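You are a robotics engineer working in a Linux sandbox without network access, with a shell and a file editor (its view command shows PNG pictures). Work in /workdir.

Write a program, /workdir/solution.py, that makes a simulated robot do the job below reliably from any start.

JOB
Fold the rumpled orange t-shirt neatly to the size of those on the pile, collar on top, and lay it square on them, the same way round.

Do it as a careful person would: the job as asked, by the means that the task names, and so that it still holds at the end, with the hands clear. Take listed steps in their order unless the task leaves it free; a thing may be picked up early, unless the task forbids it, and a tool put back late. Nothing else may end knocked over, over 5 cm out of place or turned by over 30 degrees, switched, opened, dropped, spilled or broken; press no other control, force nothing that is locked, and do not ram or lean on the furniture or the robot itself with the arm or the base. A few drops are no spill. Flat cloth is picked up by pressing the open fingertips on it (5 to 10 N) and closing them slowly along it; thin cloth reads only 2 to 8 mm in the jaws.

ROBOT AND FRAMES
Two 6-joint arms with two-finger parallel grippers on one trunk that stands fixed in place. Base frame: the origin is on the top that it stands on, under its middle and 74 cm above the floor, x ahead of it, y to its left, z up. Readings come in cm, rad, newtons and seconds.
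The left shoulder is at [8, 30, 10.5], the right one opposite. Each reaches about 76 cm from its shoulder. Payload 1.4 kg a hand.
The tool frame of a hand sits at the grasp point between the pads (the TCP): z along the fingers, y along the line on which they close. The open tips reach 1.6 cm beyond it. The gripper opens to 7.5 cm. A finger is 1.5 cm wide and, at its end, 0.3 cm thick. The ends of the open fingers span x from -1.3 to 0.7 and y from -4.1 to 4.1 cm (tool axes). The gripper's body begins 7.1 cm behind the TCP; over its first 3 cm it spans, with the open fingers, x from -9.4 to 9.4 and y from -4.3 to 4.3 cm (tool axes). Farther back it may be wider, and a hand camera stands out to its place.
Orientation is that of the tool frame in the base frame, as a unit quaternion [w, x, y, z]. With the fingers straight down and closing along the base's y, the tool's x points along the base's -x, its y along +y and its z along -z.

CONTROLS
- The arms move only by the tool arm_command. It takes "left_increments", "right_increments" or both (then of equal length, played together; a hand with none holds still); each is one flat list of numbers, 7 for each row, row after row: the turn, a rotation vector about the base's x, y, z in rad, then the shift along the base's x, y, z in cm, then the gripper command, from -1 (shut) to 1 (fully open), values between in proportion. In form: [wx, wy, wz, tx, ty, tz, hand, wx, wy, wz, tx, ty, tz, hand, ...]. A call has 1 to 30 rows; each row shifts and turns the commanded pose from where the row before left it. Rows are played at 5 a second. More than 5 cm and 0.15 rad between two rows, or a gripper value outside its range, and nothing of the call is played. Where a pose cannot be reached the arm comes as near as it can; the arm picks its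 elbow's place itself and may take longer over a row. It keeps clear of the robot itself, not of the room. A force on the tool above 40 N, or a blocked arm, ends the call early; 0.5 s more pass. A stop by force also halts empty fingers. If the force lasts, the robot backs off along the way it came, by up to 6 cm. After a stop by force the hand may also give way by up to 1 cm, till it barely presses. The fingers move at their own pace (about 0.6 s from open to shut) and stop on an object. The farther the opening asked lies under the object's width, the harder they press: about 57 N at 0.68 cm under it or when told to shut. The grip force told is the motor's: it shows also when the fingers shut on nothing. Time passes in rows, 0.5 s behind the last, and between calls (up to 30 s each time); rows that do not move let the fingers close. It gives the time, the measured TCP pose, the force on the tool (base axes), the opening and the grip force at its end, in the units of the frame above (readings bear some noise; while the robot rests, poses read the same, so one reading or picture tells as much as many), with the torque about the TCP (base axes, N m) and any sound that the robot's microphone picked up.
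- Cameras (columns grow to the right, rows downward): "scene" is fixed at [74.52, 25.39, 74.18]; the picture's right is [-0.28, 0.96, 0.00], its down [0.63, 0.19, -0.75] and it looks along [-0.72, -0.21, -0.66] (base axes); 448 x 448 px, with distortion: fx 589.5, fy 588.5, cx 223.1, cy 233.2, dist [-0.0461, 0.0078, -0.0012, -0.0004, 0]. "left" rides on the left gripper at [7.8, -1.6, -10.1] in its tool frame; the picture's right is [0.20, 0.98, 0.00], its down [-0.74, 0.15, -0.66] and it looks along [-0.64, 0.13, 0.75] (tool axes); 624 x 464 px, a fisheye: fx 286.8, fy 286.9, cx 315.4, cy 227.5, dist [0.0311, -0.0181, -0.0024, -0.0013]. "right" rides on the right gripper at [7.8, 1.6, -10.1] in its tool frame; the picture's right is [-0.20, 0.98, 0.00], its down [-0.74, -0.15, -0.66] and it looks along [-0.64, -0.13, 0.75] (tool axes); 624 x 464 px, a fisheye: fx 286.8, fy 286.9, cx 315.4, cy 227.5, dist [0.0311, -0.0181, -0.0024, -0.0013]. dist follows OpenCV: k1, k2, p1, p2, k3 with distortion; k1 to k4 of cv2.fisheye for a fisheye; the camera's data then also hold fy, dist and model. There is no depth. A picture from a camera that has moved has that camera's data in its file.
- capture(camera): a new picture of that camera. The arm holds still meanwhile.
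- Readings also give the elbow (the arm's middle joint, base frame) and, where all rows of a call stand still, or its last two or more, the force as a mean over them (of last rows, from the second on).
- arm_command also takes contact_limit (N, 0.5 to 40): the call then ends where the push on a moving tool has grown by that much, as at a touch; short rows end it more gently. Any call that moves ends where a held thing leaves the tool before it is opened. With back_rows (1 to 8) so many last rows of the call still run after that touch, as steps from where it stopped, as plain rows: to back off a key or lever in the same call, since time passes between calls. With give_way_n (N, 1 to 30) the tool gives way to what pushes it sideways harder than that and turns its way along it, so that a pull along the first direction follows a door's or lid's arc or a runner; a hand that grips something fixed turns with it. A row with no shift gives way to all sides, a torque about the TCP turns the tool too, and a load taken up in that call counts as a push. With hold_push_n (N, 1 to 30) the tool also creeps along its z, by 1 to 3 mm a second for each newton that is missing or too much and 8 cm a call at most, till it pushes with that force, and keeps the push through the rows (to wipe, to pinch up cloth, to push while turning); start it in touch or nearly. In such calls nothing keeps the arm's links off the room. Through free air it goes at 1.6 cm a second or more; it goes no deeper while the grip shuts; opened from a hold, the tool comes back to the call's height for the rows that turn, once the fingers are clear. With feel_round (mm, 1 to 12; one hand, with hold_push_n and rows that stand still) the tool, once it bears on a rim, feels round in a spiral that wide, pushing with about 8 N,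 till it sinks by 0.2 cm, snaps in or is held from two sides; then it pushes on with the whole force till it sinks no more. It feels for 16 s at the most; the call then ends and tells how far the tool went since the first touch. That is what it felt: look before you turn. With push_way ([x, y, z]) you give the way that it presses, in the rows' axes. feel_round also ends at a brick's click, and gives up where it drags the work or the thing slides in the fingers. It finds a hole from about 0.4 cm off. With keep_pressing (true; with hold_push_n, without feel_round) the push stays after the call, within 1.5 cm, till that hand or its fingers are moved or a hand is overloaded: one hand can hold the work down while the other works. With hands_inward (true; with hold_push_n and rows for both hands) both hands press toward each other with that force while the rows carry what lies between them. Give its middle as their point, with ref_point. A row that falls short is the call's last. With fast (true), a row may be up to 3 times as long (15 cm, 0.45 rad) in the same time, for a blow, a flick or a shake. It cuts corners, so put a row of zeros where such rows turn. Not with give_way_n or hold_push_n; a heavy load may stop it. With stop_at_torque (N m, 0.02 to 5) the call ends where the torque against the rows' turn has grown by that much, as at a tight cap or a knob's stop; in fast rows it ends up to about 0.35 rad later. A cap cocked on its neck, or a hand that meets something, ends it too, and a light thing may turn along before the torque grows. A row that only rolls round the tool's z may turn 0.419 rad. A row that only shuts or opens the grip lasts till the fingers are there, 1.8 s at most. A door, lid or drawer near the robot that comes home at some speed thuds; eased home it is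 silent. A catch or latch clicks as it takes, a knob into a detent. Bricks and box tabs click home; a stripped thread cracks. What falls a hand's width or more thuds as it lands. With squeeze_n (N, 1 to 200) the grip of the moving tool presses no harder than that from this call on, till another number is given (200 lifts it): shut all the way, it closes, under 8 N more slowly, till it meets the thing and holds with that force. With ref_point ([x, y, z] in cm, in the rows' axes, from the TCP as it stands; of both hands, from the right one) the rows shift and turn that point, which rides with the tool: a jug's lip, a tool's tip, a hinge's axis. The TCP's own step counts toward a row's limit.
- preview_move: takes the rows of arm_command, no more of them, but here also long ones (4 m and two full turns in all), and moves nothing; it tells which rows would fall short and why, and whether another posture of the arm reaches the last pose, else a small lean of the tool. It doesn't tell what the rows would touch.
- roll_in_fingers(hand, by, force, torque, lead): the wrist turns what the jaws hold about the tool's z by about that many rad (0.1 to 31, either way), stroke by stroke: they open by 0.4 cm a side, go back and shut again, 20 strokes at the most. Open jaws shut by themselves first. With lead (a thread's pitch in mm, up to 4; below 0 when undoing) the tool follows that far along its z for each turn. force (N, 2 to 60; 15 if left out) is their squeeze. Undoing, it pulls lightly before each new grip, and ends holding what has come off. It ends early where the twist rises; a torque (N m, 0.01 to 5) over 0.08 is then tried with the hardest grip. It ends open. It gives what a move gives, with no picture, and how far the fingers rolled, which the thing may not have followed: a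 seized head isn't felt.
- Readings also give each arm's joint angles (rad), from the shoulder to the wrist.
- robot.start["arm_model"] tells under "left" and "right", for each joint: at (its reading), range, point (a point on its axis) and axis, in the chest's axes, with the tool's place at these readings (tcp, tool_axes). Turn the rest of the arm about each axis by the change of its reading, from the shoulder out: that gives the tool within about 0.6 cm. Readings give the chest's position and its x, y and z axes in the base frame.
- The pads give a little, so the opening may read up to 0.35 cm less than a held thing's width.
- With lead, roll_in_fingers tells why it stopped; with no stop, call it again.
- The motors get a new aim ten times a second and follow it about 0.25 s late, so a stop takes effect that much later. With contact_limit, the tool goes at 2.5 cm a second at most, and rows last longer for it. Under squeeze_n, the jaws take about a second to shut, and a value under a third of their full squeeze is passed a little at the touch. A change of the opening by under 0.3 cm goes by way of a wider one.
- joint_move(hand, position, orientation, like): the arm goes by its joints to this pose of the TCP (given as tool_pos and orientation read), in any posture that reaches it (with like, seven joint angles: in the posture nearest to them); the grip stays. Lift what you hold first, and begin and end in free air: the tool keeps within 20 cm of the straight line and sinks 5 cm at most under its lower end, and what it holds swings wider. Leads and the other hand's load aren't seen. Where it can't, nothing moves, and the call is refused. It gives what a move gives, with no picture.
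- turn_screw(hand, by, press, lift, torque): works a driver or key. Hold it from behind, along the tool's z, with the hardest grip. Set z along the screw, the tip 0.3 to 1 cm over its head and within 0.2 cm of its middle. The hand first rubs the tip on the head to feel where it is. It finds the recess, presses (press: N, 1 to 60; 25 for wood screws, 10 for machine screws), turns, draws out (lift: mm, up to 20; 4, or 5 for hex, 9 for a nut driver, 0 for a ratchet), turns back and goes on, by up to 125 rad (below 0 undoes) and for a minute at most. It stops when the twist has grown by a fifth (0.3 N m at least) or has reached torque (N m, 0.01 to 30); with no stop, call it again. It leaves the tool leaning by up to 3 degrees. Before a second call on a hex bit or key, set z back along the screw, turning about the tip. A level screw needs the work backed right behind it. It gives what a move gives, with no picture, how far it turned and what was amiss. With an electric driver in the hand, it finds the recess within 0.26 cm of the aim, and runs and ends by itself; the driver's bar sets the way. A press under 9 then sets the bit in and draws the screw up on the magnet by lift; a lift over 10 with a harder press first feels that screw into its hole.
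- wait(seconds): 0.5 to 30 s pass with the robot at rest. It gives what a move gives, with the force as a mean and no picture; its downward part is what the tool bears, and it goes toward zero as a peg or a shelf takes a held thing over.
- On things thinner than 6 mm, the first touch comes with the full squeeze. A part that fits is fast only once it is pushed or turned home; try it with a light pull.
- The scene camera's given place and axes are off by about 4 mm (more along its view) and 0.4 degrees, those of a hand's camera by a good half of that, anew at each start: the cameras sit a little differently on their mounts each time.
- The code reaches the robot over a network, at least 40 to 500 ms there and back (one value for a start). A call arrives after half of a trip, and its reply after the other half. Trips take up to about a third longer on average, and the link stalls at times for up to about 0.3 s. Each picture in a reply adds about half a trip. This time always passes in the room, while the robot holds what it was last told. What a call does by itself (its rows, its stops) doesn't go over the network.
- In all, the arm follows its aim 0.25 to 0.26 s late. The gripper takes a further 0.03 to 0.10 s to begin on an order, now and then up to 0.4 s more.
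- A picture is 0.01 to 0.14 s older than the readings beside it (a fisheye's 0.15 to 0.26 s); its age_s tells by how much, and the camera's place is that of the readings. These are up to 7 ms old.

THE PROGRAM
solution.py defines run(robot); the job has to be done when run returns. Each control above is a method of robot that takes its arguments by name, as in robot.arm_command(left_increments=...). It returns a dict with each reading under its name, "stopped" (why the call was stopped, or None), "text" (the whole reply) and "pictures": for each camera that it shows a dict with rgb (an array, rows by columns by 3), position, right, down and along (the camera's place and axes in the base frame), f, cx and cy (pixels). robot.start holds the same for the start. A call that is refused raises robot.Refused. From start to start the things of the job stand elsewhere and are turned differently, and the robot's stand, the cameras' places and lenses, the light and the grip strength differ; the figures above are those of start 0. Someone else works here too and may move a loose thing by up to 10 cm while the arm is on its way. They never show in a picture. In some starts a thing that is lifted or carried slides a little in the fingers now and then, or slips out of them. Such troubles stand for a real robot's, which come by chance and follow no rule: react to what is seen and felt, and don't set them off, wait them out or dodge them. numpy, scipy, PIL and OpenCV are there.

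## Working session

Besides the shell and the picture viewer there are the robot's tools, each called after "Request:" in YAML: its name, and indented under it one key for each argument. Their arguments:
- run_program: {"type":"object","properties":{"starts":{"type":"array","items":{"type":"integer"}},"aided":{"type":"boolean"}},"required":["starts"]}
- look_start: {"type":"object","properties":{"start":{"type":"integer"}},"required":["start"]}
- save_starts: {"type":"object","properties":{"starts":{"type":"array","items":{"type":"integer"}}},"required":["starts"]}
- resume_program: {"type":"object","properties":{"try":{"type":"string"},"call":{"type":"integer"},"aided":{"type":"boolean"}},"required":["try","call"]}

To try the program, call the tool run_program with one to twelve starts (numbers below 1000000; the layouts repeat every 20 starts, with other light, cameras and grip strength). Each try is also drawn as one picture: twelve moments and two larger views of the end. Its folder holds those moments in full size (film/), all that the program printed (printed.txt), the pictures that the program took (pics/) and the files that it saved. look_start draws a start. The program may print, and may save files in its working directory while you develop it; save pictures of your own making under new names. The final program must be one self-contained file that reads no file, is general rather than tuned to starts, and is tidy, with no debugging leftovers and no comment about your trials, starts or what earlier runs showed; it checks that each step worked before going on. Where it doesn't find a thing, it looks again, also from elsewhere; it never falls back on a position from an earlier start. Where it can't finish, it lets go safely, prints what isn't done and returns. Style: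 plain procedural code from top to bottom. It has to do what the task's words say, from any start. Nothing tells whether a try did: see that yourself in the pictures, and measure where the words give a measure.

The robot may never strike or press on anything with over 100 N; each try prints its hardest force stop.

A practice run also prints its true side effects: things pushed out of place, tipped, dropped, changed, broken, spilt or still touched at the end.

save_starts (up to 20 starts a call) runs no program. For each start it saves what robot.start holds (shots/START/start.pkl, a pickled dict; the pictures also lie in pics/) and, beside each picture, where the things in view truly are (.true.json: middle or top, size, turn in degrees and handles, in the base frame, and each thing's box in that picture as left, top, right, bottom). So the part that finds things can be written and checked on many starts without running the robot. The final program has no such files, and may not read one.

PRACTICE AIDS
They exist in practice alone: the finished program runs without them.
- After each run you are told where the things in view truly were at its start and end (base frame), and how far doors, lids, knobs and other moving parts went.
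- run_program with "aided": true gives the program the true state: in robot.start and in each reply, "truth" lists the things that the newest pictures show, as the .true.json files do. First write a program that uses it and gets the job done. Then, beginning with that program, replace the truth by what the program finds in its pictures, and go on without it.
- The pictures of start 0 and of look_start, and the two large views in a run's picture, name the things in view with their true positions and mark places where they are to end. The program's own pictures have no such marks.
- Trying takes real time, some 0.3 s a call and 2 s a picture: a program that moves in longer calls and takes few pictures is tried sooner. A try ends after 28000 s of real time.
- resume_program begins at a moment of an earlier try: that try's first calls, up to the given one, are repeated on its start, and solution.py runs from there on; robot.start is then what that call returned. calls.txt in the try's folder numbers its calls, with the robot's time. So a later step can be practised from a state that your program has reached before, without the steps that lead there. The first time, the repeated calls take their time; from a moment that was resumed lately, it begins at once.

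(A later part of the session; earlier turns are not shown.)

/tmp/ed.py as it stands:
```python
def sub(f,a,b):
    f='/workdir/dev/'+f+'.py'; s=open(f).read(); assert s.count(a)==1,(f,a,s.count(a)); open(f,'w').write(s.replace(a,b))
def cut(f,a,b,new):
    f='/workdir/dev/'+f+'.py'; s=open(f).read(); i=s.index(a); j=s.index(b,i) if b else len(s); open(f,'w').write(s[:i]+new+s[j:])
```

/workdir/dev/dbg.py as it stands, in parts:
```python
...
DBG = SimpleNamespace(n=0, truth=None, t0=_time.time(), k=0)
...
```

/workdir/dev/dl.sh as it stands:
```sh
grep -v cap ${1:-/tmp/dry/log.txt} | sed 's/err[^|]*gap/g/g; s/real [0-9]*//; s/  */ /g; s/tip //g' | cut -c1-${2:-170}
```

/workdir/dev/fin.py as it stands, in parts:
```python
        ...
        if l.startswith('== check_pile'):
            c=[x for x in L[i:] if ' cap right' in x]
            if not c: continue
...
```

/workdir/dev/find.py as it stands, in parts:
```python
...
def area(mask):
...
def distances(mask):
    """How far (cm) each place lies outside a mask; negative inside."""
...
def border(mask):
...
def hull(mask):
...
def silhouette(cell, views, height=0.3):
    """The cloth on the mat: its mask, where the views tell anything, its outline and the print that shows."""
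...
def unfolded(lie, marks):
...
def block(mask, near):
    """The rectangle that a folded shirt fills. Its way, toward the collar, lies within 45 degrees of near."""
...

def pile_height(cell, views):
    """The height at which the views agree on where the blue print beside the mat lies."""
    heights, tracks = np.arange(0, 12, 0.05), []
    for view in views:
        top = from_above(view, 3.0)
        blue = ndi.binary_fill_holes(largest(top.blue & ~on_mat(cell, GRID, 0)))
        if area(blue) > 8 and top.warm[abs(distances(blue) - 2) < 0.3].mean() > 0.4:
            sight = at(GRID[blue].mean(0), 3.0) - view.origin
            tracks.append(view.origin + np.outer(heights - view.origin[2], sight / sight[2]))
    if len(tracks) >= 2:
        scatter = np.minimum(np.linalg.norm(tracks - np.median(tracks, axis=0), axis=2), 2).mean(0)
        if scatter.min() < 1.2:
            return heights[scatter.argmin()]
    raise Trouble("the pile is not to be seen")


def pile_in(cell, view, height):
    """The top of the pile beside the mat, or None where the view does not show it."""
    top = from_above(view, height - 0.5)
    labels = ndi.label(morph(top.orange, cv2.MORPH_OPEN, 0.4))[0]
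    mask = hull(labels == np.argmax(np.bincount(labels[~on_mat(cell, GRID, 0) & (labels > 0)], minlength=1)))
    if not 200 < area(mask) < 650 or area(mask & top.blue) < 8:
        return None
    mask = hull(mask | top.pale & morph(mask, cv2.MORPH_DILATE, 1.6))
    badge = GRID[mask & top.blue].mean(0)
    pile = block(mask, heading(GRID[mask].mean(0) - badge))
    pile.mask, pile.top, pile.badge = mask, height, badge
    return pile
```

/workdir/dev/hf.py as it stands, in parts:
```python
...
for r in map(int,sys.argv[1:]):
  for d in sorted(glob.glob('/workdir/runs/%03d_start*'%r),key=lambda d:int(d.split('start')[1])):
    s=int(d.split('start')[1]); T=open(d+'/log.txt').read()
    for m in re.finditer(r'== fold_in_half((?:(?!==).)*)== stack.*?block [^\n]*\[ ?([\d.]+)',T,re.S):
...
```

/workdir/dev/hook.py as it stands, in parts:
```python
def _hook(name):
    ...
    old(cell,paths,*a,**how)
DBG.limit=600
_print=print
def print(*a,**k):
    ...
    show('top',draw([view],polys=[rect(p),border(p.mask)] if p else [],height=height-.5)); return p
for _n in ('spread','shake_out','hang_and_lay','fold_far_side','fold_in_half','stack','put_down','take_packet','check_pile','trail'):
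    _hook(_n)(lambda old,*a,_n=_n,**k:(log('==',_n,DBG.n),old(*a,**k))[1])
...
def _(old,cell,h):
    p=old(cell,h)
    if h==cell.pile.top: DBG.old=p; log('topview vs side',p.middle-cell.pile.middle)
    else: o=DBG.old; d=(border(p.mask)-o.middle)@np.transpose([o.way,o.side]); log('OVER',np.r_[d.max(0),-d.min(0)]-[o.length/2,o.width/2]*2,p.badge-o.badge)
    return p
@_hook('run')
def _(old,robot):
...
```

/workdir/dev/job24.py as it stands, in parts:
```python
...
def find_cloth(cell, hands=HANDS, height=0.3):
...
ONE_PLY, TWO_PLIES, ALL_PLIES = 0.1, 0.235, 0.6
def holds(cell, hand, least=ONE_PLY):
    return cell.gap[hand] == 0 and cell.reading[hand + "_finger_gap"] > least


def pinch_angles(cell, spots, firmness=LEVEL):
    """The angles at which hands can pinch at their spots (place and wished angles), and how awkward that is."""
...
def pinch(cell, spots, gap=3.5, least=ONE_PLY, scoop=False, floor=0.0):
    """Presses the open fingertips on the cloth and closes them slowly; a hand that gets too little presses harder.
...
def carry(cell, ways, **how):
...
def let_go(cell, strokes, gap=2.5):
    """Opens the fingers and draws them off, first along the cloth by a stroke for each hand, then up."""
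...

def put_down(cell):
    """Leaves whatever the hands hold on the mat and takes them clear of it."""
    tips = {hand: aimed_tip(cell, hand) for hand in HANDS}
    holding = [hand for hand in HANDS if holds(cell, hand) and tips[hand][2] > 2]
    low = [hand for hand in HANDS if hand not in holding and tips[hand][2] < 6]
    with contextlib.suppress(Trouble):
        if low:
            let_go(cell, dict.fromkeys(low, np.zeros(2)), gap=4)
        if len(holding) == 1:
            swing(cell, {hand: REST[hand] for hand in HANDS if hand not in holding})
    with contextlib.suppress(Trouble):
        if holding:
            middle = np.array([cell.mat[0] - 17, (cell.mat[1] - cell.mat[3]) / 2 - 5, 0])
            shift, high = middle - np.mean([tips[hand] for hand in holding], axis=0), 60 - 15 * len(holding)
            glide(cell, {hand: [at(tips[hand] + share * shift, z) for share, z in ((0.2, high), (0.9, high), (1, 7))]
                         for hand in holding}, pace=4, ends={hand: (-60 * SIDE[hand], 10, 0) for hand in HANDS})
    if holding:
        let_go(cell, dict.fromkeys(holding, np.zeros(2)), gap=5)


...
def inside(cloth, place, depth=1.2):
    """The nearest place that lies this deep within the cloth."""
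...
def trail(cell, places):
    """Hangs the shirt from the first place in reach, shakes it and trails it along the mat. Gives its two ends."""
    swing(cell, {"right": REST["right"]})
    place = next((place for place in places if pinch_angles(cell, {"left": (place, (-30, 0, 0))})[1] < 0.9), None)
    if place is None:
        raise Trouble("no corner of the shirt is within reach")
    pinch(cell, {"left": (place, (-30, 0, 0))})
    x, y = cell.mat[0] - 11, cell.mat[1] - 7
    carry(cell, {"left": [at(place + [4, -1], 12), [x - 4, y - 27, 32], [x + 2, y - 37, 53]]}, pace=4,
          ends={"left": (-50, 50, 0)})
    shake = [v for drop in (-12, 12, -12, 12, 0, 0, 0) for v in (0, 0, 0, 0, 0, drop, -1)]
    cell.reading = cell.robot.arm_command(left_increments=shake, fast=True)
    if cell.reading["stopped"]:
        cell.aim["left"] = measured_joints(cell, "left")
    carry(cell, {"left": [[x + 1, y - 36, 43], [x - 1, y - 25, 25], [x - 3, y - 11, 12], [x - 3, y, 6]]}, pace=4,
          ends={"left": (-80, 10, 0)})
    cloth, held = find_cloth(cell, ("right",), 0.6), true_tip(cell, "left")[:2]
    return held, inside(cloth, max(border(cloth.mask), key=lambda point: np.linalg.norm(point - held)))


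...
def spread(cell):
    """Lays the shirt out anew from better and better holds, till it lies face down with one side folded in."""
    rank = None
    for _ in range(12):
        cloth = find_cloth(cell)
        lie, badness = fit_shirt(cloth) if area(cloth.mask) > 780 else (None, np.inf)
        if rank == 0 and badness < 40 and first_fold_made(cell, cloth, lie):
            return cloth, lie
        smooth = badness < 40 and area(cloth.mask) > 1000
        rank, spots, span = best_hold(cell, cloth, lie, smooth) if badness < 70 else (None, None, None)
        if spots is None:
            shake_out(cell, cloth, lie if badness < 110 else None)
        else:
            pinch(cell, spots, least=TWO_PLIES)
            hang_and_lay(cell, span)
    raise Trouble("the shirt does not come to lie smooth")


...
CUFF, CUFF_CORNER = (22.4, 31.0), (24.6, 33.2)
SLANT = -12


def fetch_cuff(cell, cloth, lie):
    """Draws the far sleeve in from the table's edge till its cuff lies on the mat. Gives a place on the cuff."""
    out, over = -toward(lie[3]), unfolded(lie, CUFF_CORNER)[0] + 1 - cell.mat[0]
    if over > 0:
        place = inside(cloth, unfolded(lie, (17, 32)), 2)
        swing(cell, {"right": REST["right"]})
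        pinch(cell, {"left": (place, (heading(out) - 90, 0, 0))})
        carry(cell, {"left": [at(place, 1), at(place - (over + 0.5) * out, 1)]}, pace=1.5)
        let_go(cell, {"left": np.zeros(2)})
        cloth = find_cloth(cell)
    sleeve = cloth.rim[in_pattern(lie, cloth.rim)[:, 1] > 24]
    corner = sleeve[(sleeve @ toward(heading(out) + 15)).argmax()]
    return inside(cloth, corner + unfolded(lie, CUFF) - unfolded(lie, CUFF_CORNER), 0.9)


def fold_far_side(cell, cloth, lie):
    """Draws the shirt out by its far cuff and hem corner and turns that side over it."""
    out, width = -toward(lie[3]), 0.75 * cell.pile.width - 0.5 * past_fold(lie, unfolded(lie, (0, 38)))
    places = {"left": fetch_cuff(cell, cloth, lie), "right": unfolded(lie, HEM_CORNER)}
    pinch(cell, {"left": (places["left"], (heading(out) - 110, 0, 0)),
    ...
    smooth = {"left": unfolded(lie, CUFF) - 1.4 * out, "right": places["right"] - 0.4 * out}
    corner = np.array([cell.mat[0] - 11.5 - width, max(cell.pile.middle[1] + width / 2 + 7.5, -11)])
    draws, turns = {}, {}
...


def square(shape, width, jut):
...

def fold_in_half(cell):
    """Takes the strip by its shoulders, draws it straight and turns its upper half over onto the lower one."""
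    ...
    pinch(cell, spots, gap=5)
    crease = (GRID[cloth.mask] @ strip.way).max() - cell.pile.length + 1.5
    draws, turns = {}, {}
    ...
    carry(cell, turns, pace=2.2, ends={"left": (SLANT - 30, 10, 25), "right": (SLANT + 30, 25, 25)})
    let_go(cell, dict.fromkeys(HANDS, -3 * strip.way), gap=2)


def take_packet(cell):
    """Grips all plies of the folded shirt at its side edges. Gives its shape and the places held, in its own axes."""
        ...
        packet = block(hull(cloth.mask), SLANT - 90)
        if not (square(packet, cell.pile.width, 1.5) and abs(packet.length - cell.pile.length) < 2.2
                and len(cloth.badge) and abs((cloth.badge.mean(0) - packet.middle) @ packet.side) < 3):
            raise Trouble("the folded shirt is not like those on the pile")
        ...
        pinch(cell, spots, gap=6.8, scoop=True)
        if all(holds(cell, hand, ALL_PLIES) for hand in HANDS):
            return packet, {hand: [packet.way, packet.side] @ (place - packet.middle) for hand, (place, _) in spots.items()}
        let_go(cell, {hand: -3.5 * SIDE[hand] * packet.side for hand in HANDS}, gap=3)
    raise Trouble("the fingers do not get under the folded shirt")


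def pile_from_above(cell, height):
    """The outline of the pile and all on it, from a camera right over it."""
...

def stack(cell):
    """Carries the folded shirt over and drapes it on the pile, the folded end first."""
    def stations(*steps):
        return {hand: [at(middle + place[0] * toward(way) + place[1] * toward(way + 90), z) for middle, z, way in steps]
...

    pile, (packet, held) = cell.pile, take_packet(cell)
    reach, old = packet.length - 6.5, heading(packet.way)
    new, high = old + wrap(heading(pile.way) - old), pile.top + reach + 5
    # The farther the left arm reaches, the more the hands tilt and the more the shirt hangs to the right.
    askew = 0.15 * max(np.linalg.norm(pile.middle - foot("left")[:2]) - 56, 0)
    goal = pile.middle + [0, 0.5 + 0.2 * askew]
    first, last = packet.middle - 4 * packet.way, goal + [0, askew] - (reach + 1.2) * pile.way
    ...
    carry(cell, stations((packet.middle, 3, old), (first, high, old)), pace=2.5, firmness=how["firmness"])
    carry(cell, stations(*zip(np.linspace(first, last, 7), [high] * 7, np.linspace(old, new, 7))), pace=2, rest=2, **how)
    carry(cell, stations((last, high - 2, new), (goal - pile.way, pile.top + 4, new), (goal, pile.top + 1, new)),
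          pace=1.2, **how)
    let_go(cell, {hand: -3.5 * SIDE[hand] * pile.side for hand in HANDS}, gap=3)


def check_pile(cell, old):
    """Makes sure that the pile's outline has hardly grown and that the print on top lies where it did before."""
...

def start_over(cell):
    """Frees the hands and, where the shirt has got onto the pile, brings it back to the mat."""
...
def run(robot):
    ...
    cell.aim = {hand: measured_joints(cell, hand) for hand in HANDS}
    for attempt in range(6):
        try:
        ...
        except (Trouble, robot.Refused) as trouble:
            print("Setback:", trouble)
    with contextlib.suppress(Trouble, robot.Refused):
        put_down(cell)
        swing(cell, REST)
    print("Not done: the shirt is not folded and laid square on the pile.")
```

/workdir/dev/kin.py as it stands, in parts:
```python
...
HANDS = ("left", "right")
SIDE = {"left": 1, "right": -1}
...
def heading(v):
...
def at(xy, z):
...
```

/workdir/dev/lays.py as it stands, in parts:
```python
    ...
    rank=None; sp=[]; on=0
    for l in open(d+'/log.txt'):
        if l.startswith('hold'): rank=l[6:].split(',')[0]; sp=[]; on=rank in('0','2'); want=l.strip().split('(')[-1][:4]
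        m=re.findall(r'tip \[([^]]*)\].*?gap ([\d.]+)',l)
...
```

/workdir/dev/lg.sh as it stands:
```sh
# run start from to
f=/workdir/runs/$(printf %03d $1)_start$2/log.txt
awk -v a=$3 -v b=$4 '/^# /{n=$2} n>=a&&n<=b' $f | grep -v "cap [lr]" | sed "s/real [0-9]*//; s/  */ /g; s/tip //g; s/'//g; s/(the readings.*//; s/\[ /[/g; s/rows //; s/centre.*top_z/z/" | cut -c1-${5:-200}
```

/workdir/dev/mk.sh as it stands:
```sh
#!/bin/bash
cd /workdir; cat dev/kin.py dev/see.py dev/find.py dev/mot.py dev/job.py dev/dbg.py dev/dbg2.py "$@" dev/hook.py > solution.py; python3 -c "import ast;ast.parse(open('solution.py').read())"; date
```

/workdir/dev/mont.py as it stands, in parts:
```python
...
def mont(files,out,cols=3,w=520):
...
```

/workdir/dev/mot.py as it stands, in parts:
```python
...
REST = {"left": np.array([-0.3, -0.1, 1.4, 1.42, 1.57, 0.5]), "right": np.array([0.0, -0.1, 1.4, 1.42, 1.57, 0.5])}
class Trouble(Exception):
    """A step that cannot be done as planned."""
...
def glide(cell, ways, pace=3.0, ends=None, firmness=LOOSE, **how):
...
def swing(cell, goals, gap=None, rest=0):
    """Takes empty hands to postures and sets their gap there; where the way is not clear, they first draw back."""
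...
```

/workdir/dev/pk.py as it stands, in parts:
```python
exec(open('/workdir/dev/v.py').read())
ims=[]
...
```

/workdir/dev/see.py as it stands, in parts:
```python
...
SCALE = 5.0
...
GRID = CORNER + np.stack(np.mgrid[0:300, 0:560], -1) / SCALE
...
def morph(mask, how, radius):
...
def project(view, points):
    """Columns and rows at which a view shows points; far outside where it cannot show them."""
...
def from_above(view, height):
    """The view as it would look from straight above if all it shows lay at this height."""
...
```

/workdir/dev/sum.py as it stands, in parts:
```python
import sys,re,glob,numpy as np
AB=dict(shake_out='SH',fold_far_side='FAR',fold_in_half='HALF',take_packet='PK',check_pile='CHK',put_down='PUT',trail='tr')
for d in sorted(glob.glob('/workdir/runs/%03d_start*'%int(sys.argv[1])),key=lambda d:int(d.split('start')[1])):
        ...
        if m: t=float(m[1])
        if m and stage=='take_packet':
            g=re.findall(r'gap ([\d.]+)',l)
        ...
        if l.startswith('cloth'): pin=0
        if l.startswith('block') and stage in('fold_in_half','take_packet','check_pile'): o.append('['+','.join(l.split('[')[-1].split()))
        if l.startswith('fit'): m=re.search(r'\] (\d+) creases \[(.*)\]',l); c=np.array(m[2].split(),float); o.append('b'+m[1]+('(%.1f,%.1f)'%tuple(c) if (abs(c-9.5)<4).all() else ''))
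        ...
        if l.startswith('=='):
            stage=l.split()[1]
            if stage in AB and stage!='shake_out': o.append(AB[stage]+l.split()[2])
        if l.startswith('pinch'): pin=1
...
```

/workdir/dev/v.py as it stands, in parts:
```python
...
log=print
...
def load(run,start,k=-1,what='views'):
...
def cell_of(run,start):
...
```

View /workdir/pics/t.png

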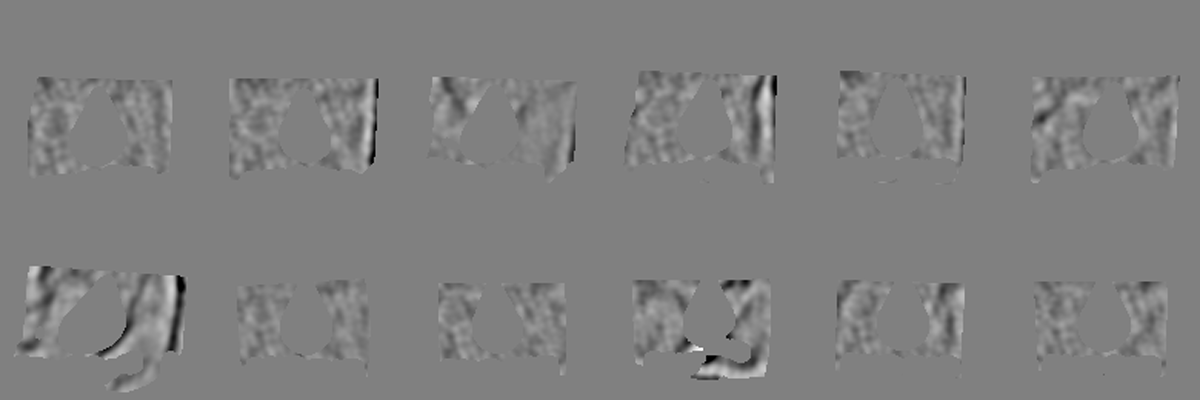

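```bash
cd /workdir; for r in 23 24; do python3 dev/sum.py $r | grep PK | sed 's/^\([0-9]*:\).*PK/\1 PK/' | cut -c1-260; done; dev/lg.sh 24 27 172 181 200;  python3 dev/sum.py 24 | sed 's/PK.*//' | cut -c1-420
```

```text
1: PK126 g.32/.26 [21.57,19.48,0.99,0.43] g.74/.74 g.73/.69 g.72/.69 g.72/.69 CHK137 [22.97,21.49,0.96,0.6,] <the shirt lies folded on the pi> t 354
2: PK127 g.22/.22 [21.91,19.55,0.99,0.65] g.64/.7 g.64/.67 g.62/.67 g.62/.67 CHK138 [23.75,22.76,0.98,0.61] <the shirt lies folded on the pi> t 348
5: PK113 g.24/.24 [21.5,19.49,0.99,0.27] g.66/.75 g.63/.72 g.63/.72 g.63/.72 CHK124 [24.97,24.53,0.96,1.08] <the shirt does not lie square o> PUT128 PUT140 A242 tr148 tr160 len37 A1283 b16 r3 A1107 b43 r2 A1205 b26 r0 <time> <ROUBLE FAILED> t 523
8: PK149 g.24/.24 [22.25,19.29,0.99,0.53] <the folded shirt is not like th> PUT153 A410 tr161 tr174 len26 len38 A1094 b9 r6 A811 b97 tr209 <time> <ROUBLE FAILED> t 524
9: PK113 g.4/.25 [19.23,19.76,0.99,0.38] <the folded shirt is not like th> PUT117 A371 tr125 tr137 len41 A887 b72 tr161 len38 A983 b52 rNone tr184 len37 <time> <ROUBLE FAILED> t 521
15: PK155 g.25/.32 [21.53,19.2,0.99,0.68] g.68/.74 g.67/.72 g.67/.7 g.65/.7 CHK166 [22.91,22.72,0.97,0.37] <the shirt lies folded on the pi> t 416
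17: PK113 g.33/.24 [21.63,19.3,1.,0.4,] g.75/.73 g.46/.66 g.46/.64 g.44/.64 CHK124 [22.18,22.44,0.97,0.42] <the shirt does not lie square o> PUT128 PUT141 A245 tr149 tr161 len39 A1124 b69 r6 A1010 b36 r2 <time> <ROUBLE FAILED> t 520
18: PK127 g.24/.24 [22.1,19.45,0.99,0.57] F!133 g.6/.56 g.28/.28 [22.41,19.44,0.98,0.31] g.76/.8 g.72/.68 g.72/.68 g.72/.68 CHK147 [24.26,22.35,0.96,0.61] <the shirt does not lie square o> PUT151 PUT163 A267 tr171 tr183 len37 A844 b79 tr206 <time> <ROUBLE FAIL
19: PK128 g.4/.26 [23.05,18.44,0.99,0.33] F!134 g.89/.56 g.36/.23 [22.68,18.16,0.99,0.5,] g.82/.82 g.76/.76 g.76/.76 g.76/.76 CHK148 [24.47,19.24,0.98,0.39] <the shirt lies folded on the pi> t 404
20: PK119 g.26/.25 [19.96,18.54,0.99,0.3,] <the folded shirt is not like th> PUT123 A353 tr131 tr144 len31 len43 A999 b54 r2 A1250 b6 r0 A1113 b8(8.9,8.3) r0 A1100 b8(9.2,8.3) FAR206 HALF222 [42.69,18.51,0.99,1.08] <time> <ROUBLE FAILED> t 604
24: PK227 g.34/.31 [21.76,19.81,0.99,0.69] g.7/.73 g.64/.67 g.64/.67 g.62/.67 <time> <ROUBLE FAILED> t 603
25: PK116 g.4/.4 [22.07,20.26,0.99,0.71] g.7/.7 g.67/.62 g.65/.6 g.63/.59 CHK127 [22.03,19.88,0.99,0.87] <the shirt lies folded on the pi> t 345
26: PK116 g.24/.31 [22.01,19.64,0.99,0.34] g.82/.83 g.82/.54 g.8/.49 g.78/.49 CHK127 [21.68,19.58,0.99,0.58] <the shirt lies folded on the pi> t 330
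27: PK152 g.36/.27 [21.57,19.8,0.99,0.46] g.8/.47 g.23/.3 [21.73,19.92,1.,0.42] g.68/.51 g.3/.3 [21.29,19.91,1.,0.61] g.7/.82 g.67/.51 g.47/.49 g.46/.47 CHK179 [22.71,21.24,0.97,0.35] <the shirt lies folded on the pi> t 456
30: PK117 g.37/.25 [19.61,19.2,1.,0.22] <the folded shirt is not like th> PUT121 A379 tr129 tr142 len40 A973 b56 r2 A1230 b2 r0 A1139 b7(9.9,8.6) r0 A1149 b5(9.8,9.2) FAR202 HALF218 [43.05,19.3,1.,0.82] <the cloth lies out of reach> PUT222 A833 b84 tr230 len38
32: PK117 g.22/.33 [22.64,18.75,0.99,0.79] g.81/.7 g.78/.67 g.78/.63 g.78/.63 CHK128 [22.39,19.67,0.99,0.35] <the shirt lies folded on the pi> t 340
34: PK132 g.25/.3 [22.12,19.18,0.99,0.62] g.65/.65 g.62/.62 g.6/.6 g.57/.6 CHK143 [22.21,20.27,0.99,0.31] <the shirt lies folded on the pi> t 398
36: PK115 g.31/.21 [19.71,18.87,1.,0.47] <the folded shirt is not like th> PUT119 A369 tr127 tr139 len37 A879 b37 r2 A1281 b3 r0 A1140 b10(10.0,8.1) r0 A1161 b38(12.3,8.0) r0 A1005 b46 r2 A1170 b37(10.6,9.3) r0 <time> <ROUBLE FAILED> t 608
# 172 cap scene {z: 3.7, own_corners: [[26.7, -13.1, 0.9], [22.3, -12.5, 0.7], [28.4, -8.5, 1.4], [23.8, -5.6, 0.5]], lies_open: 0.26, neck: [22.6, -14.6, 0.3]}
cloth 411 printed 64.88
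block [24.37 -4.77] -93.25 [21.29 19.91 1. 0.61]
pinch [array([18.3 , -8.96]), array([29.5 , -9.04])] [[-101.0, 12.0, 18.0], [84.0, 5.0, 17.0]] 0.11
# 173 t 425.2 25 | l [13.8 -5.2 10.1] [-115 7 7] err [-0.3 -0. 0.7] F [0 1 1] gap 6.78 | r [34. -12. 9.7] [78 4 7] err [0.1 0.1 0.3] F [-3 -2 0] gap 6.8
# 174 t 429.6 19 | l [18.8 -10.3 0.8] [-116 8 33] err [0.4 -1.2 2.9] F [-2 -2 9] gap 0.7 | r [30. -9. 0.7] [77 4 26] err [0.5 -0. 2.6] F [0 -2 11] gap 0.82
# 175 t 432.5 11 | l [18.1 -4.9 23.4] [-115 7 29] err [-0.4 0.1 0.3] F [0 6 -4] gap 0.67 | r [29.6 -5. 22.2] [78 18 -12] err [-0.1 0. -0.8] F [2 2 1] gap 0.51
# 176 t 437.0 18 | l [38.9 -20.5 23. ] [-177 4 49] err [-0.5 0.2 0. ] F [-7 7 -5] gap 0.47 | r [39.6 -31.8 22.9] [0 23 10] err [-0.2 0.1 -0.2] F [-3 1 -4] gap 0.49
# 177 t 442.4 22 | l [23.4 -21.8 5.6] [180 0 24] err [0. -0.3 1.3] F [0 2 1] gap 0.46 | r [24.8 -32.5 5.2] [0 2 11] err [0.9 0.2 0.9] F [2 -1 9] gap 0.47
# 178 t 443.7 3 | l [23.5 -21.2 5.2] [179 -1 24] err [0.1 -1.2 0.8] F [2 -7 2] gap 2.96 | r [24.6 -33.1 5. ] [0 1 10] err [0.6 1. 0.5] F [1 2 4] gap 3.0
# 179 t 445.9 8 | l [23.1 -16.4 11.1] [179 0 21] err [-0.3 0. -0.8] F [0 2 -3] gap 5.05 | r [23.8 -37.4 11.3] [6 -3 -2] err [0. 0.3 -0.6] F [0 1 -2] gap 5.04
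== check_pile 179
# 180 t 452.6 30 | l [29.9 16. 37.4] [56 -9 -48] err [-0.1 -0.1 0.2] F [2 -2 3] gap 5.05 | r [23.2 -9.4 34.7] [-40 5 43] err [0.5 0.2 -0.4] F [0 0 -4] gap 5.04
# 181 t 453.7 2 | l [29.5 17.6 39. ] [67 -19 -48] err [-0. -0. 0.2] F [2 -1 3] gap 5.05 | r [21.4 -8.3 36.6] [-41 1 46] err [0.4 0.1 -0.5] F [2 -1 -5] gap 5.04
20: A342 tr25 len39 A1047 b37 r2 A1208 b13(13.3,10.6) r0 A1121 b14(8.8,8.8) r0 A1125 b12(9.2,9.0) FAR88 HALF104 [42.59,18.35,0.99,1.11] [22.5,18.53,0.98,0.35] [21.51,19.52,0.97,0.41] 
23: A347 tr25 len38 A1023 b57 r2 OOR51 OOR52 OOR53 <the cloth slipped from the fing> PUT54 A1023 b58 r2 A1236 b2 r0 A1112 b18(9.2,8.5) r0 A1130 b11(9.6,9.7) FAR98 HALF114 [42.79,19.45,0.99,1.01] <the cloth lies out of reach> PUT118 A826 b34 rNone tr126 len39 A1180 b35 r0 A1064 b13(7.8,8.6) FAR160 HALF176 [42.96,18.62,0.95,1.04] <the cloth lies out of reach> PUT180 A765 tr188 len37 A770 tr211 len40 A1020 b70 tr234 len
24: A352 tr25 tr37 len37 A1049 b45 r6 A704 tr75 len39 A640 tr99 len42 A1042 b34 rNone tr123 len38 A1062 b18 r6 A1001 b39 r2 A1193 b14(12.9,12.7) r0 A1155 b9(9.7,10.2) r0 A1137 b8(9.5,9.4) FAR196 HALF212 [42.39,18.37,0.98,0.84] [22.37,18.53,0.98,0.42] [21.41,19.45,0.98,0.38] 
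25: A360 tr25 len39 A1029 b20 r2 A1207 b9(13.1,10.5) r0 A1139 b15(10.1,8.6) r0 A1152 b6(9.8,9.5) FAR85 HALF101 [42.65,18.82,0.98,0.74] [22.58,19.07,0.98,0.47] [21.49,19.51,0.99,0.31] 
26: A353 tr25 len39 A1021 b27 r2 A1212 b17(13.1,10.7) r0 A1161 b12(9.9,10.0) r0 A1164 b9(9.5,9.7) FAR85 HALF101 [42.74,18.08,0.98,0.85] [22.62,19.17,0.98,0.48] [21.53,19.11,0.98,0.52] 
27: A364 tr25 tr37 len42 A1116 b20 r7 A1101 b18 r2 A1131 b36(9.7,12.9) r0 A1166 b7(10.1,11.2) r0 A1119 b8(8.9,8.8) r0 A1133 b8(9.6,9.6) FAR121 HALF137 [42.36,18.76,0.99,0.94] [22.63,18.44,0.98,0.42] [21.95,19.54,0.98,0.49] 
30: A359 tr25 len38 A1003 b50 r2 A1217 b6(12.9,11.1) r0 A1143 b11(9.8,8.8) r0 A1159 b7(9.6,9.7) FAR86 HALF102 [43.07,19.05,1.,0.93] [22.46,18.89,0.98,0.43] [21.71,19.5,0.99,0.35] 
31: A354 tr25 tr37 len39 A819 b16 rNone tr60 len40 A870 b38 r2 A977 b9 rNone tr99 len45 A1018 b21 rNone tr122 len41 A1063 b7 r6 A939 b44 r2 A1159 b25 r0 A1150 b6(10.0,11.0) r0 A1123 b8(9.5,8.8) r0 A1123 b8(9.4,9.4) FAR207 HALF223 <time> <ROUBLE FAILED> t 601
32: A355 tr25 tr37 len36 A943 b50 r2 A1200 b7 r0 A1115 b8(9.4,9.3) FAR86 HALF102 [42.07,17.4,0.99,0.87] [22.5,18.54,0.98,0.44] [21.85,19.58,0.98,0.35] 
33: A345 tr25 OOR28 OOR29 OOR30 <the cloth slipped from the fing> PUT31 A346 tr39 OOR42 OOR43 OOR44 <the cloth slipped from the fing> PUT45 A346 tr53 OOR56 OOR57 OOR58 <the cloth slipped from the fing> PUT59 A346 tr67 OOR70 OOR71 OOR72 <the cloth slipped from the fing> PUT73 A346 tr81 OOR84 OOR85 OOR86 <the cloth slipped from the fing> PUT87 A305 tr95 len43 A1028 b24 r2 A1241 b3 r0 A1159 b44(12.2,7.3) r2 A1178 b47(12
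34: A350 tr25 len38 A1169 b35 r6 A1033 b28 r2 A1178 b21(12.1,13.1) r0 A1176 b10(10.2,10.2) r0 A1142 b8(9.6,8.8) FAR101 HALF117 [42.68,18.25,0.99,0.96] [22.34,18.72,0.98,0.41] [21.69,19.57,0.99,0.35] 
36: A356 tr25 len40 A1041 b43 r2 A1253 b11 r0 A1155 b12(10.0,8.8) r0 A1166 b8(10.0,9.3) FAR84 HALF100 [42.79,17.67,0.99,1.09] [22.5,18.54,0.98,0.24] [21.51,19.65,0.98,0.41] 
```

```bash
cd /workdir; cat > /tmp/t19.py <<'E'
exec(open('/workdir/dev/v.py').read())
import ast
for r in map(int,sys.argv[1:]):
  for d in sorted(glob.glob('/workdir/runs/%03d_start*'%r)):
    s=int(d.split('start')[1]); L=open(d+'/log.txt').read().split('\n')
    for i,l in enumerate(L):
        if l.startswith('== check_pile'):
            c=[x for x in L[i:] if ' cap right' in x]
            if not c: continue
            n=int(c[0].split()[1]); cell=cell_of(r,s)
            F=lambda w:[pickle.load(open(f,'rb')) for f in sorted(glob.glob(d+f'/*_{w}.pkl')) if n-70<int(os.path.basename(f)[:3])<=n]
            vo,vn=F('pile')[-2:]; views=F('views')[-1]; h=float([x for x in L[:i] if x.startswith('pile ')][-1].split()[1])
            old=pile_in(cell,vo,h); new=pile_in(cell,vn,h+2.5); cloth=silhouette(cell,views,1.5); pk=block(hull(cloth.mask),SLANT-90)
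            own=[pk.way,pk.side]@(cloth.badge.mean(0)-pk.middle); own2=[[pk.way,pk.side]@(GRID[from_above(v,2.8).blue&cloth.mask].mean(0)-pk.middle) for v in views[:2]]
            t=ast.literal_eval(c[0][c[0].index('{'):]); sh={2:-5,14:-5,15:-5,18:-5,5:-10,6:-10,10:-10}.get(s%20,0); o=np.array([28.5,-27.5+sh,0])
            print(r,s,h,'own',own,*own2,'mid est',new.badge-own@[old.way,old.side]-old.middle,'true neck+11',(t['neck']-o+[11,0,0])[:2],'corners',(t['corners']-o).mean(0)[:2],'old',old.middle-o[:2],vn.origin-o)
E
python3 /tmp/t19.py 24 | sed 's/  */ /g'
```

```text
24 25 3.35 own [-2.85 -0.48] [-3.22 -0.52] [-2.76 -0.6 ] mid est [-0.02 1.03] true neck+11 [0.9 1.8] corners [0.33 1.38] old [0.03 0.34] [-3.29 3.23 44.53]
24 26 3.3000000000000003 own [-3.02 0.45] [-2.94 0.08] [-2.84 0.06] mid est [-0.09 0.26] true neck+11 [ 1. -0.4] corners [-0.05 0.57] old [ 0.08 -0.08] [-3.19 3.22 44.58]
24 27 3.25 own [-2.62 -0.52] [-3.27 -0.99] [-2.78 -1.07] mid est [-0.39 -0.04] true neck+11 [1.2 0.3] corners [ 0.5 -0.63] old [-0.2 0.29] [-3.76 3.38 44.56]
24 32 3.35 own [-1.94 -0.88] [-2.03 -1.12] [-1.77 -1.01] mid est [ 0.21 -0.28] true neck+11 [ 0.6 -0.2] corners [0.38 0.5 ] old [-0.17 0.67] [-3.54 3.35 44.88]
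24 34 3.35 own [-2.61 -0.77] [-2.62 -1.01] [-2.39 -0.87] mid est [-0.54 -0.26] true neck+11 [0.2 0.4] corners [-0.05 0.23] old [-0.11 -0.08] [-3.92 2.56 44.7 ]
```

```bash
cd /workdir; dev/lg.sh 24 20 123 123 | head -3; dev/lg.sh 24 30 121 121 | head -3; dev/lg.sh 24 36 119 119| head -3; dev/lg.sh 23 9 117 117| head -3; cat > /tmp/t20.py <<'E'
exec(open('/workdir/dev/v.py').read())
ims=[]
for r,s,n in ((24,20,123),(24,30,121),(24,36,119),(23,9,117)):
    views=pickle.load(open(f'/workdir/runs/{r:03d}_start{s}/{n}_views.pkl','rb'))
    for v in (views[0],views[2]):
        u,w=project(v,np.array([[24,0,1.]])); u,w=int(u[0]),int(w[0]); im=np.pad(v.picture['rgb'],((200,200),(200,200),(0,0)))[w+100:w+300,u+100:u+300,::-1]; ims.append(cv2.resize(im,(380,380),interpolation=cv2.INTER_CUBIC))
    print([ (h,np.linalg.norm(np.subtract(*[GRID[from_above(v,h).blue&(GRID[...,1]>-12)].mean(0) for v in views[:2]])).round(2)) for h in (1,1.5,2,2.5,3)])
mont(ims,'/workdir/pics/t.png',4,380)
E
python3 /tmp/t20.py | sed 's/np.float64//g'
```

```text
# 123 cap scene {z: 5.6, own_corners: [[26.1, -11.3, 2.1], [20.4, -11.0, 0.9], [27.7, -9.0, 1.5], [19.8, -8.0, 1.3]], lies_open: 0.23, neck: [22.8, -5.5, 2.8]}
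cloth 354 printed 59.92
block [24.62 -4.26] -99.75 [19.96 18.54 0.99 0.3 ]
# 121 cap scene {z: 6.0, own_corners: [[25.9, -12.6, 1.4], [20.6, -13.6, 1.5], [27.7, -8.2, 1.4], [20.4, -11.3, 1.3]], lies_open: 0.24, neck: [21.8, -5.5, 2.4]}
cloth 370 printed 54.12
block [23.21 -4.78] -89.75 [19.61 19.2 1. 0.22]
# 119 cap scene {z: 6.7, own_corners: [[23.6, -10.6, 1.0], [18.8, -11.0, 1.6], [27.9, -6.7, 1.6], [18.8, -4.6, 0.8]], lies_open: 0.24, neck: [22.9, -6.2, 4.0]}
cloth 359 printed 59.68
block [24.06 -2.53] -100.75 [19.71 18.87 1. 0.47]
# 117 cap scene {z: 6.5, own_corners: [[25.2, -13.1, 0.9], [19.7, -13.1, 1.1], [26.6, -8.6, 2.1], [20.1, -5.8, 0.8]], lies_open: 0.25, neck: [21.7, -7.5, 3.6]}
cloth 367 printed 59.12
block [22.57 -4.71] -101.75 [19.23 19.76 0.99 0.38]
[(1, (0.56)), (1.5, (0.32)), (2, (0.27)), (2.5, (0.46)), (3, (0.72))]
[(1, (41.68)), (1.5, (41.59)), (2, (41.93)), (2.5, (42.47)), (3, (43.14))]
[(1, (0.35)), (1.5, (0.36)), (2, (0.61)), (2.5, (0.98)), (3, (1.19))]
[(1, (0.68)), (1.5, (0.48)), (2, (0.34)), (2.5, (0.51)), (3, (0.72))]
```

View /workdir/pics/t.png

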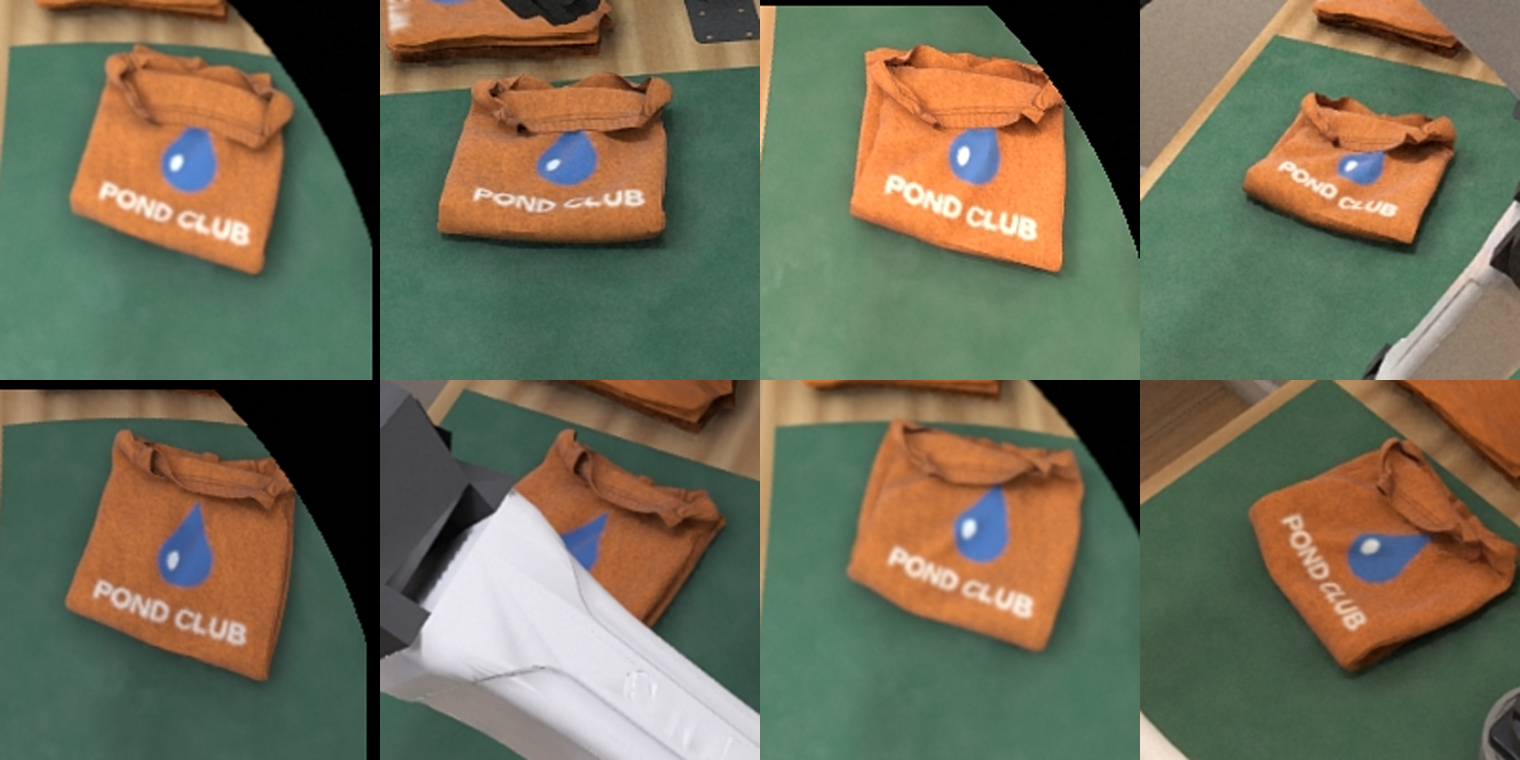

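```bash
cd /workdir; cat > /tmp/e.py <<'E'
exec(open('/tmp/ed.py').read())
sub('job','''cell.reading[hand + "_finger_gap"] > least''','''least < cell.reading[hand + "_finger_gap"] < 2.5''')
sub('job','''def put_down(cell):''','''def tug(cell, place, angles, shift):
    """Drags a place of the cloth a little along the mat."""
    swing(cell, {"right": REST["right"]})
    pinch(cell, {"left": (place, angles)})
    carry(cell, {"left": [at(place, 1), at(place + shift, 1)]}, pace=1.5)
    let_go(cell, {"left": np.zeros(2)})


def put_down(cell):''')
cut('job','''        place = inside(cloth, unfolded(lie, (17, 32)), 2)''','''        cloth = find_cloth(cell)
    sleeve''','''        tug(cell, inside(cloth, unfolded(lie, (17, 32)), 2), (heading(out) - 90, 0, 0), -(over + 0.5) * out)
''')
sub('job','''    if place is None:
        raise Trouble("no corner''','''    if place is None:
        cell.missed.clear()
        raise Trouble("no corner''')
sub('job','cell.mat[0] - 11.5 - width','cell.mat[0] - 11 - width')
cut('job','def fold_in_half(cell):','''    crease = (GRID''','''def find_shoulders(cell):
    """The strip that the side folds have left and a spot on each shoulder, tugged into reach where need be."""
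    for _ in range(3):
        cloth = find_cloth(cell, height=0.5)
        strip = block(cloth.mask, SLANT + 90)
        if not (square(strip, cell.pile.width, 2.0) and 39 < strip.length < 45 and cloth.printed < 12):
            raise Trouble("the sides of the shirt are not folded in straight")
        points, spots = GRID[cloth.outside < -1.3], {}
        for hand in HANDS:
            astray = abs((points - strip.middle) @ strip.side + SIDE[hand] * (strip.width / 2 - 2.3))
            spots[hand] = (points[(points @ strip.way - astray).argmax()],
                           (heading(strip.way) - 90 - 45 * SIDE[hand], 20, 0))
        if pinch_angles(cell, spots)[1] < 1.5:
            return cloth, strip, spots
        tug(cell, *spots["left"], 0.5 * strip.way - 3.5 * strip.side)
    raise Trouble("the shoulders lie out of reach")


def fold_in_half(cell):
    """Draws the strip straight by its shoulders, turns its upper half onto the lower and strokes the collar down."""
    cloth, strip, spots = find_shoulders(cell)
    pinch(cell, spots, gap=4.5)
''')
sub('job','''-3 * strip.way), gap=2)
''','''-3 * strip.way), gap=2)
    glide(cell, {hand: [at(turn[-1][:2] + back * strip.way, z) for back, z in ((9, 9), (10, 3), (-4, 3), (-4, 9))]
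                 for hand, turn in turns.items()}, pace=2)
''')
sub('job','''abs(packet.length - cell.pile.length) < 2.2''','''abs(packet.length - cell.pile.length) < 1.8''')
sub('job','''        if all(holds(cell, hand, ALL_PLIES) for hand in HANDS):
''','''        if all(holds(cell, hand, ALL_PLIES) for hand in HANDS):
            packet.badge = cloth.badge.mean(0)
''')
sub('job','''{hand: [packet.way, packet.side] @ (place - packet.middle) for hand, (place, _) in spots.items()}''','''{hand: in_block(packet, place) for hand, (place, _) in spots.items()}''')
sub('job','''abs((cloth.badge.mean(0) - packet.middle) @ packet.side) < 3''','''abs(in_block(packet, cloth.badge.mean(0))[1]) < 2.3''')
sub('job','''(points - strip.middle) @ strip.side + SIDE''','''in_block(strip, points)[:, 1] + SIDE''')
sub('find','''def pile_height(cell, views):''','''def in_block(shape, points):
    return (points - shape.middle) @ np.transpose([shape.way, shape.side])


def creased(top, shape):
    """The area of the shadows that creases cast on a folded shirt, leaving out its edges, collar and print."""
    plain = morph(top.orange, cv2.MORPH_ERODE, 0.4) & (distances(shape.mask) < -2.2)
    plain &= in_block(shape, GRID)[..., 0] < shape.length / 2 - 8.5
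    plain &= ~morph(top.glow < np.median(top.glow[shape.mask]) - 0.35, cv2.MORPH_DILATE, 0.4)
    light = np.log(top.rgb[..., 0] + 5.0) * plain
    near, around = (ndi.gaussian_filter(light, blur) / (ndi.gaussian_filter(1.0 * plain, blur) + 1e-9)
                    for blur in (0.3 * SCALE, 1.2 * SCALE))
    return area(plain & (around - near > 0.06))


def pile_height(cell, views):''')
sub('find','''pile.mask, pile.top, pile.badge = mask, height, badge
''','''pile.mask, pile.top, pile.badge = mask, height, badge
    pile.creased = creased(top, pile)
''')
sub('job','''def stack(cell):
    """Carries the folded shirt over and drapes it on the pile, the folded end first."""''','''def stack(cell, packet, held):
    """Carries the folded shirt over and drapes it on the pile, the folded end first."""''')
sub('job','''    pile, (packet, held) = cell.pile, take_packet(cell)
    reach, old = packet''','''    pile, reach, old = cell.pile, packet''')
sub('job','askew = 0.15 * max','askew = 0.12 * max')
sub('job','[0, 0.5 + 0.2 * askew]','[0, 0.4]')
sub('job','''pace=2, rest=2, **how)
''','''pace=2, rest=2, **how)
    if not any(holds(cell, hand, 0.9 * ALL_PLIES) for hand in HANDS):
        raise Trouble("the lower plies slipped from the fingers")
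''')
cut('job','def check_pile(cell, old):','def start_over','''def check_pile(cell, old, packet):
    """Makes sure that the pile's outline has hardly grown, and that the shirt on top is in its middle and smooth."""
    new = pile_from_above(cell, old.top + 2.5)
    overhang = abs(in_block(old, border(new.mask))) - [old.length / 2, old.width / 2]
    if overhang.max() > 1.8 or abs(in_block(old, new.badge) - in_block(packet, packet.badge)).max() > 1.4:
        raise Trouble("the shirt does not lie square on the pile")
    if new.creased > 2.5:
        raise Trouble("the shirt lies creased on the pile")


''')
sub('job','''            stack(cell)
            check_pile(cell, outline)
''','''            packet, held = take_packet(cell)
            stack(cell, packet, held)
            check_pile(cell, outline, packet)
''')
sub('job','for attempt in range(6):','for attempt in range(16):')
sub('job','''            print("Setback:", trouble)
''','''            print("Setback:", trouble)
            if cell.reading["clock"] > PATIENCE:
                break
''')
sub('job','SLANT = -12\n','SLANT = -12\nPATIENCE = 2000\n')
sub('hook','''p.badge-o.badge)''','''in_block(o,p.badge)-in_block(DBG.pk,DBG.pk.badge),p.creased)''')
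sub('hook','''@_hook('run')''','''@_hook('stack')
def _(old,cell,packet,held):
    DBG.pk=packet; return old(cell,packet,held)
@_hook('run')''')
sub('hook',"'check_pile','trail')","'check_pile','trail','tug')")
sub('hook','DBG.limit=600','DBG.limit=760')
sub('sum',"trail='tr')","trail='tr',tug='TUG')")
sub('sum',"if m and stage=='take_packet'","if m and stage in('take_packet','stack')")
sub('sum',"        if l.startswith('hold')","        if l.startswith('OVER'): o.append(' '.join(l.split()))\n        if l.startswith('hold')")
sub('sum',"            stage=l.split()[1]\n","            stage=l.split()[1]; pin=stage=='stack'\n")
sub('sum',"stage in('fold_in_half','take_packet','check_pile')","stage in('fold_in_half','take_packet','tug') and prev.startswith('cloth')")
sub('sum',"    for l in open(d+'/log.txt'):\n","    LL=open(d+'/log.txt').readlines()\n    for prev,l in zip(['']+LL,LL):\n")
E
python3 /tmp/e.py && dev/mk.sh && python3 dev/fake.py 0 2>&1 | tail -12; dev/dl.sh | sed -n '/== fold_in_half/,/== put_down/p' | head -48
```

```text
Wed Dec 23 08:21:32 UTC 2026
Done: the shirt lies folded on the pile.
0 ok 284 s 134 calls
== fold_in_half 103
# 104 t 211.6 rows 24 | l [30.1 17.8 39.1] [ 69 -18 -48] g 0.7 | r [22.5 -9.1 39.8] [-40 -15 51] g 0.7 
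cloth 790 printed 0.0
block [26.89 6.23] 78.25 [41.59 18.97 1. 1.55]
pinch [array([37.6, 22.8]), array([23.6, 26. ])] [[-57.0, 20.0, 0.0], [43.0, 31.0, 0.0]] 0.09
# 108 t 215.8 rows 17 | l [39.6 26.4 9. ] [-57 20 0] g 4.5 | r [21.6 22.3 9. ] [43 31 0] g 4.5 
ROOM -1.2 [((31, 6), -1.2), ((31, 6), 0.1)]
# 109 t 219.2 rows 13 | l [37.6 22.8 -1.4] [-57 20 0] g 0.7 | r [23.6 26. -2.4] [43 31 0] g 0.7 
# 110 t 221.0 rows 5 | l [38.4 26.7 1.5] [-57 20 0] g 0.7 | r [24.4 29.9 1.5] [47 40 4] g 0.7 
# 111 t 226.0 rows 21 | l [31.2 -7.9 1.8] [-50 20 22] g 0.7 | r [17.1 -5.3 1.8] [ 7 29 18] g 0.7 
# 112 t 227.4 rows 3 | l [31. -8.9 2. ] [-50 20 21] g 2.0 | r [16.9 -6.3 2. ] [ 6 28 15] g 2.0 
# 113 t 229.8 rows 8 | l [ 30.4 -11.8 9.5] [-53 23 18] g 4.0 | r [16.3 -9.2 9.5] [-2 29 5] g 4.0 
# 114 t 235.0 rows 22 | l [ 30.4 -11.8 9. ] [-53 23 18] g 4.0 | r [16.3 -9.2 9. ] [-2 29 5] g 4.0 
# 115 t 239.6 rows 19 | l [30.1 17.8 39.1] [ 69 -18 -48] g 0.7 | r [21.8 -8.2 37.1] [-40 0 46] g 0.7 
block [ 28.7 -27.7] -179.85723160299582 [23.14 19.32 1. -0.05]
pile 0.0 [ 33.26 -27.71]
# 117 t 240.6 rows 1 | l [30.1 17.8 39.1] [ 69 -18 -48] g 0.7 | r [21.8 -8.2 37.1] [-40 0 46] g 0.7 
# 118 t 243.6 rows 11 | r [ 29.7 -30.7 29.5] [-116 -20 42] g 0.7 
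block [ 28.5 -27.5] -179.95618912622982 [23.13 19.36 0.99 -0.06]
pile 0.0 [ 33.1 -27.56]
topview vs side [-0.2 0.2]
== take_packet 119
# 120 t 246.4 rows 10 | l [30.1 17.8 39.1] [ 69 -18 -48] g 0.7 | r [22.5 -9.1 39.8] [-40 -15 51] g 0.7 
cloth 402 printed 29.92
block [25.22 -0.91] -101.75 [22.08 18.78 1. 0.33]
pinch [array([19.83, -4.67]), array([28.57, -6.53])] [[-102.0, 0.0, 18.0], [78.0, 0.0, 18.0]] 0.0
# 124 t 252.0 rows 24 | l [14.5 0.4 9.4] [-102 0 7] g 6.8 | r [ 33.9 -11.6 9.4] [78 1 6] g 6.8 
# 125 t 256.8 rows 20 | l [19.8 -4.7 -2. ] [-102 0 28] g 0.7 | r [28.6 -6.5 -1.8] [78 0 28] g 0.7 
== stack 125
# 126 t 259.6 rows 10 | l [20.6 -0.8 20.6] [-102 1 31] g 0.7 | r [29.4 -2.6 20.6] [ 79 16 -10] g 0.7 
# 127 t 264.2 rows 19 | l [ 40.7 -22. 20.6] [-176 5 50] g 0.7 | r [ 40.7 -31. 20.6] [-1 19 11] g 0.7 
# 128 t 269.6 rows 23 | l [ 23.9 -22.8 1. ] [-180 0 22] g 0.7 | r [ 23.9 -31.7 1. ] [ 1 -3 15] g 0.7 
# 129 t 271.0 rows 3 | l [ 23.9 -21.3 1.2] [-180 0 22] g 3.0 | r [ 23.9 -33.2 1.2] [ 2 -4 11] g 3.0 
# 130 t 273.4 rows 8 | l [ 23.9 -17.8 8.7] [-180 0 22] g 5.0 | r [ 23.9 -36.7 8.7] [ 8 -5 1] g 5.0 
== check_pile 130
# 131 t 280.2 rows 30 | l [30.7 16.3 37.3] [ 58 -9 -48] g 5.0 | r [23.5 -9.2 34.9] [-39 5 43] g 5.0 
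# 132 t 281.4 rows 2 | l [30.1 17.8 39.1] [ 69 -18 -48] g 5.0 | r [21.8 -8.2 37.1] [-40 0 46] g 5.0 
# 133 t 284.4 rows 11 | r [ 29.7 -30.7 29.5] [-116 -20 42] g 0.7 
block [ 28.4 -27.3] 179.7497490516427 [21.71 18.06 1. -0.02]
pile 2.5 [ 32.63 -27.34]
OVER [-0.66 -0.97 -0.86 -0.57] [-0.26 -0.51] 0.0
TROUBLE Done: the shirt lies folded on the pile.
TROUBLE 0 ok 284 s 134 calls
```

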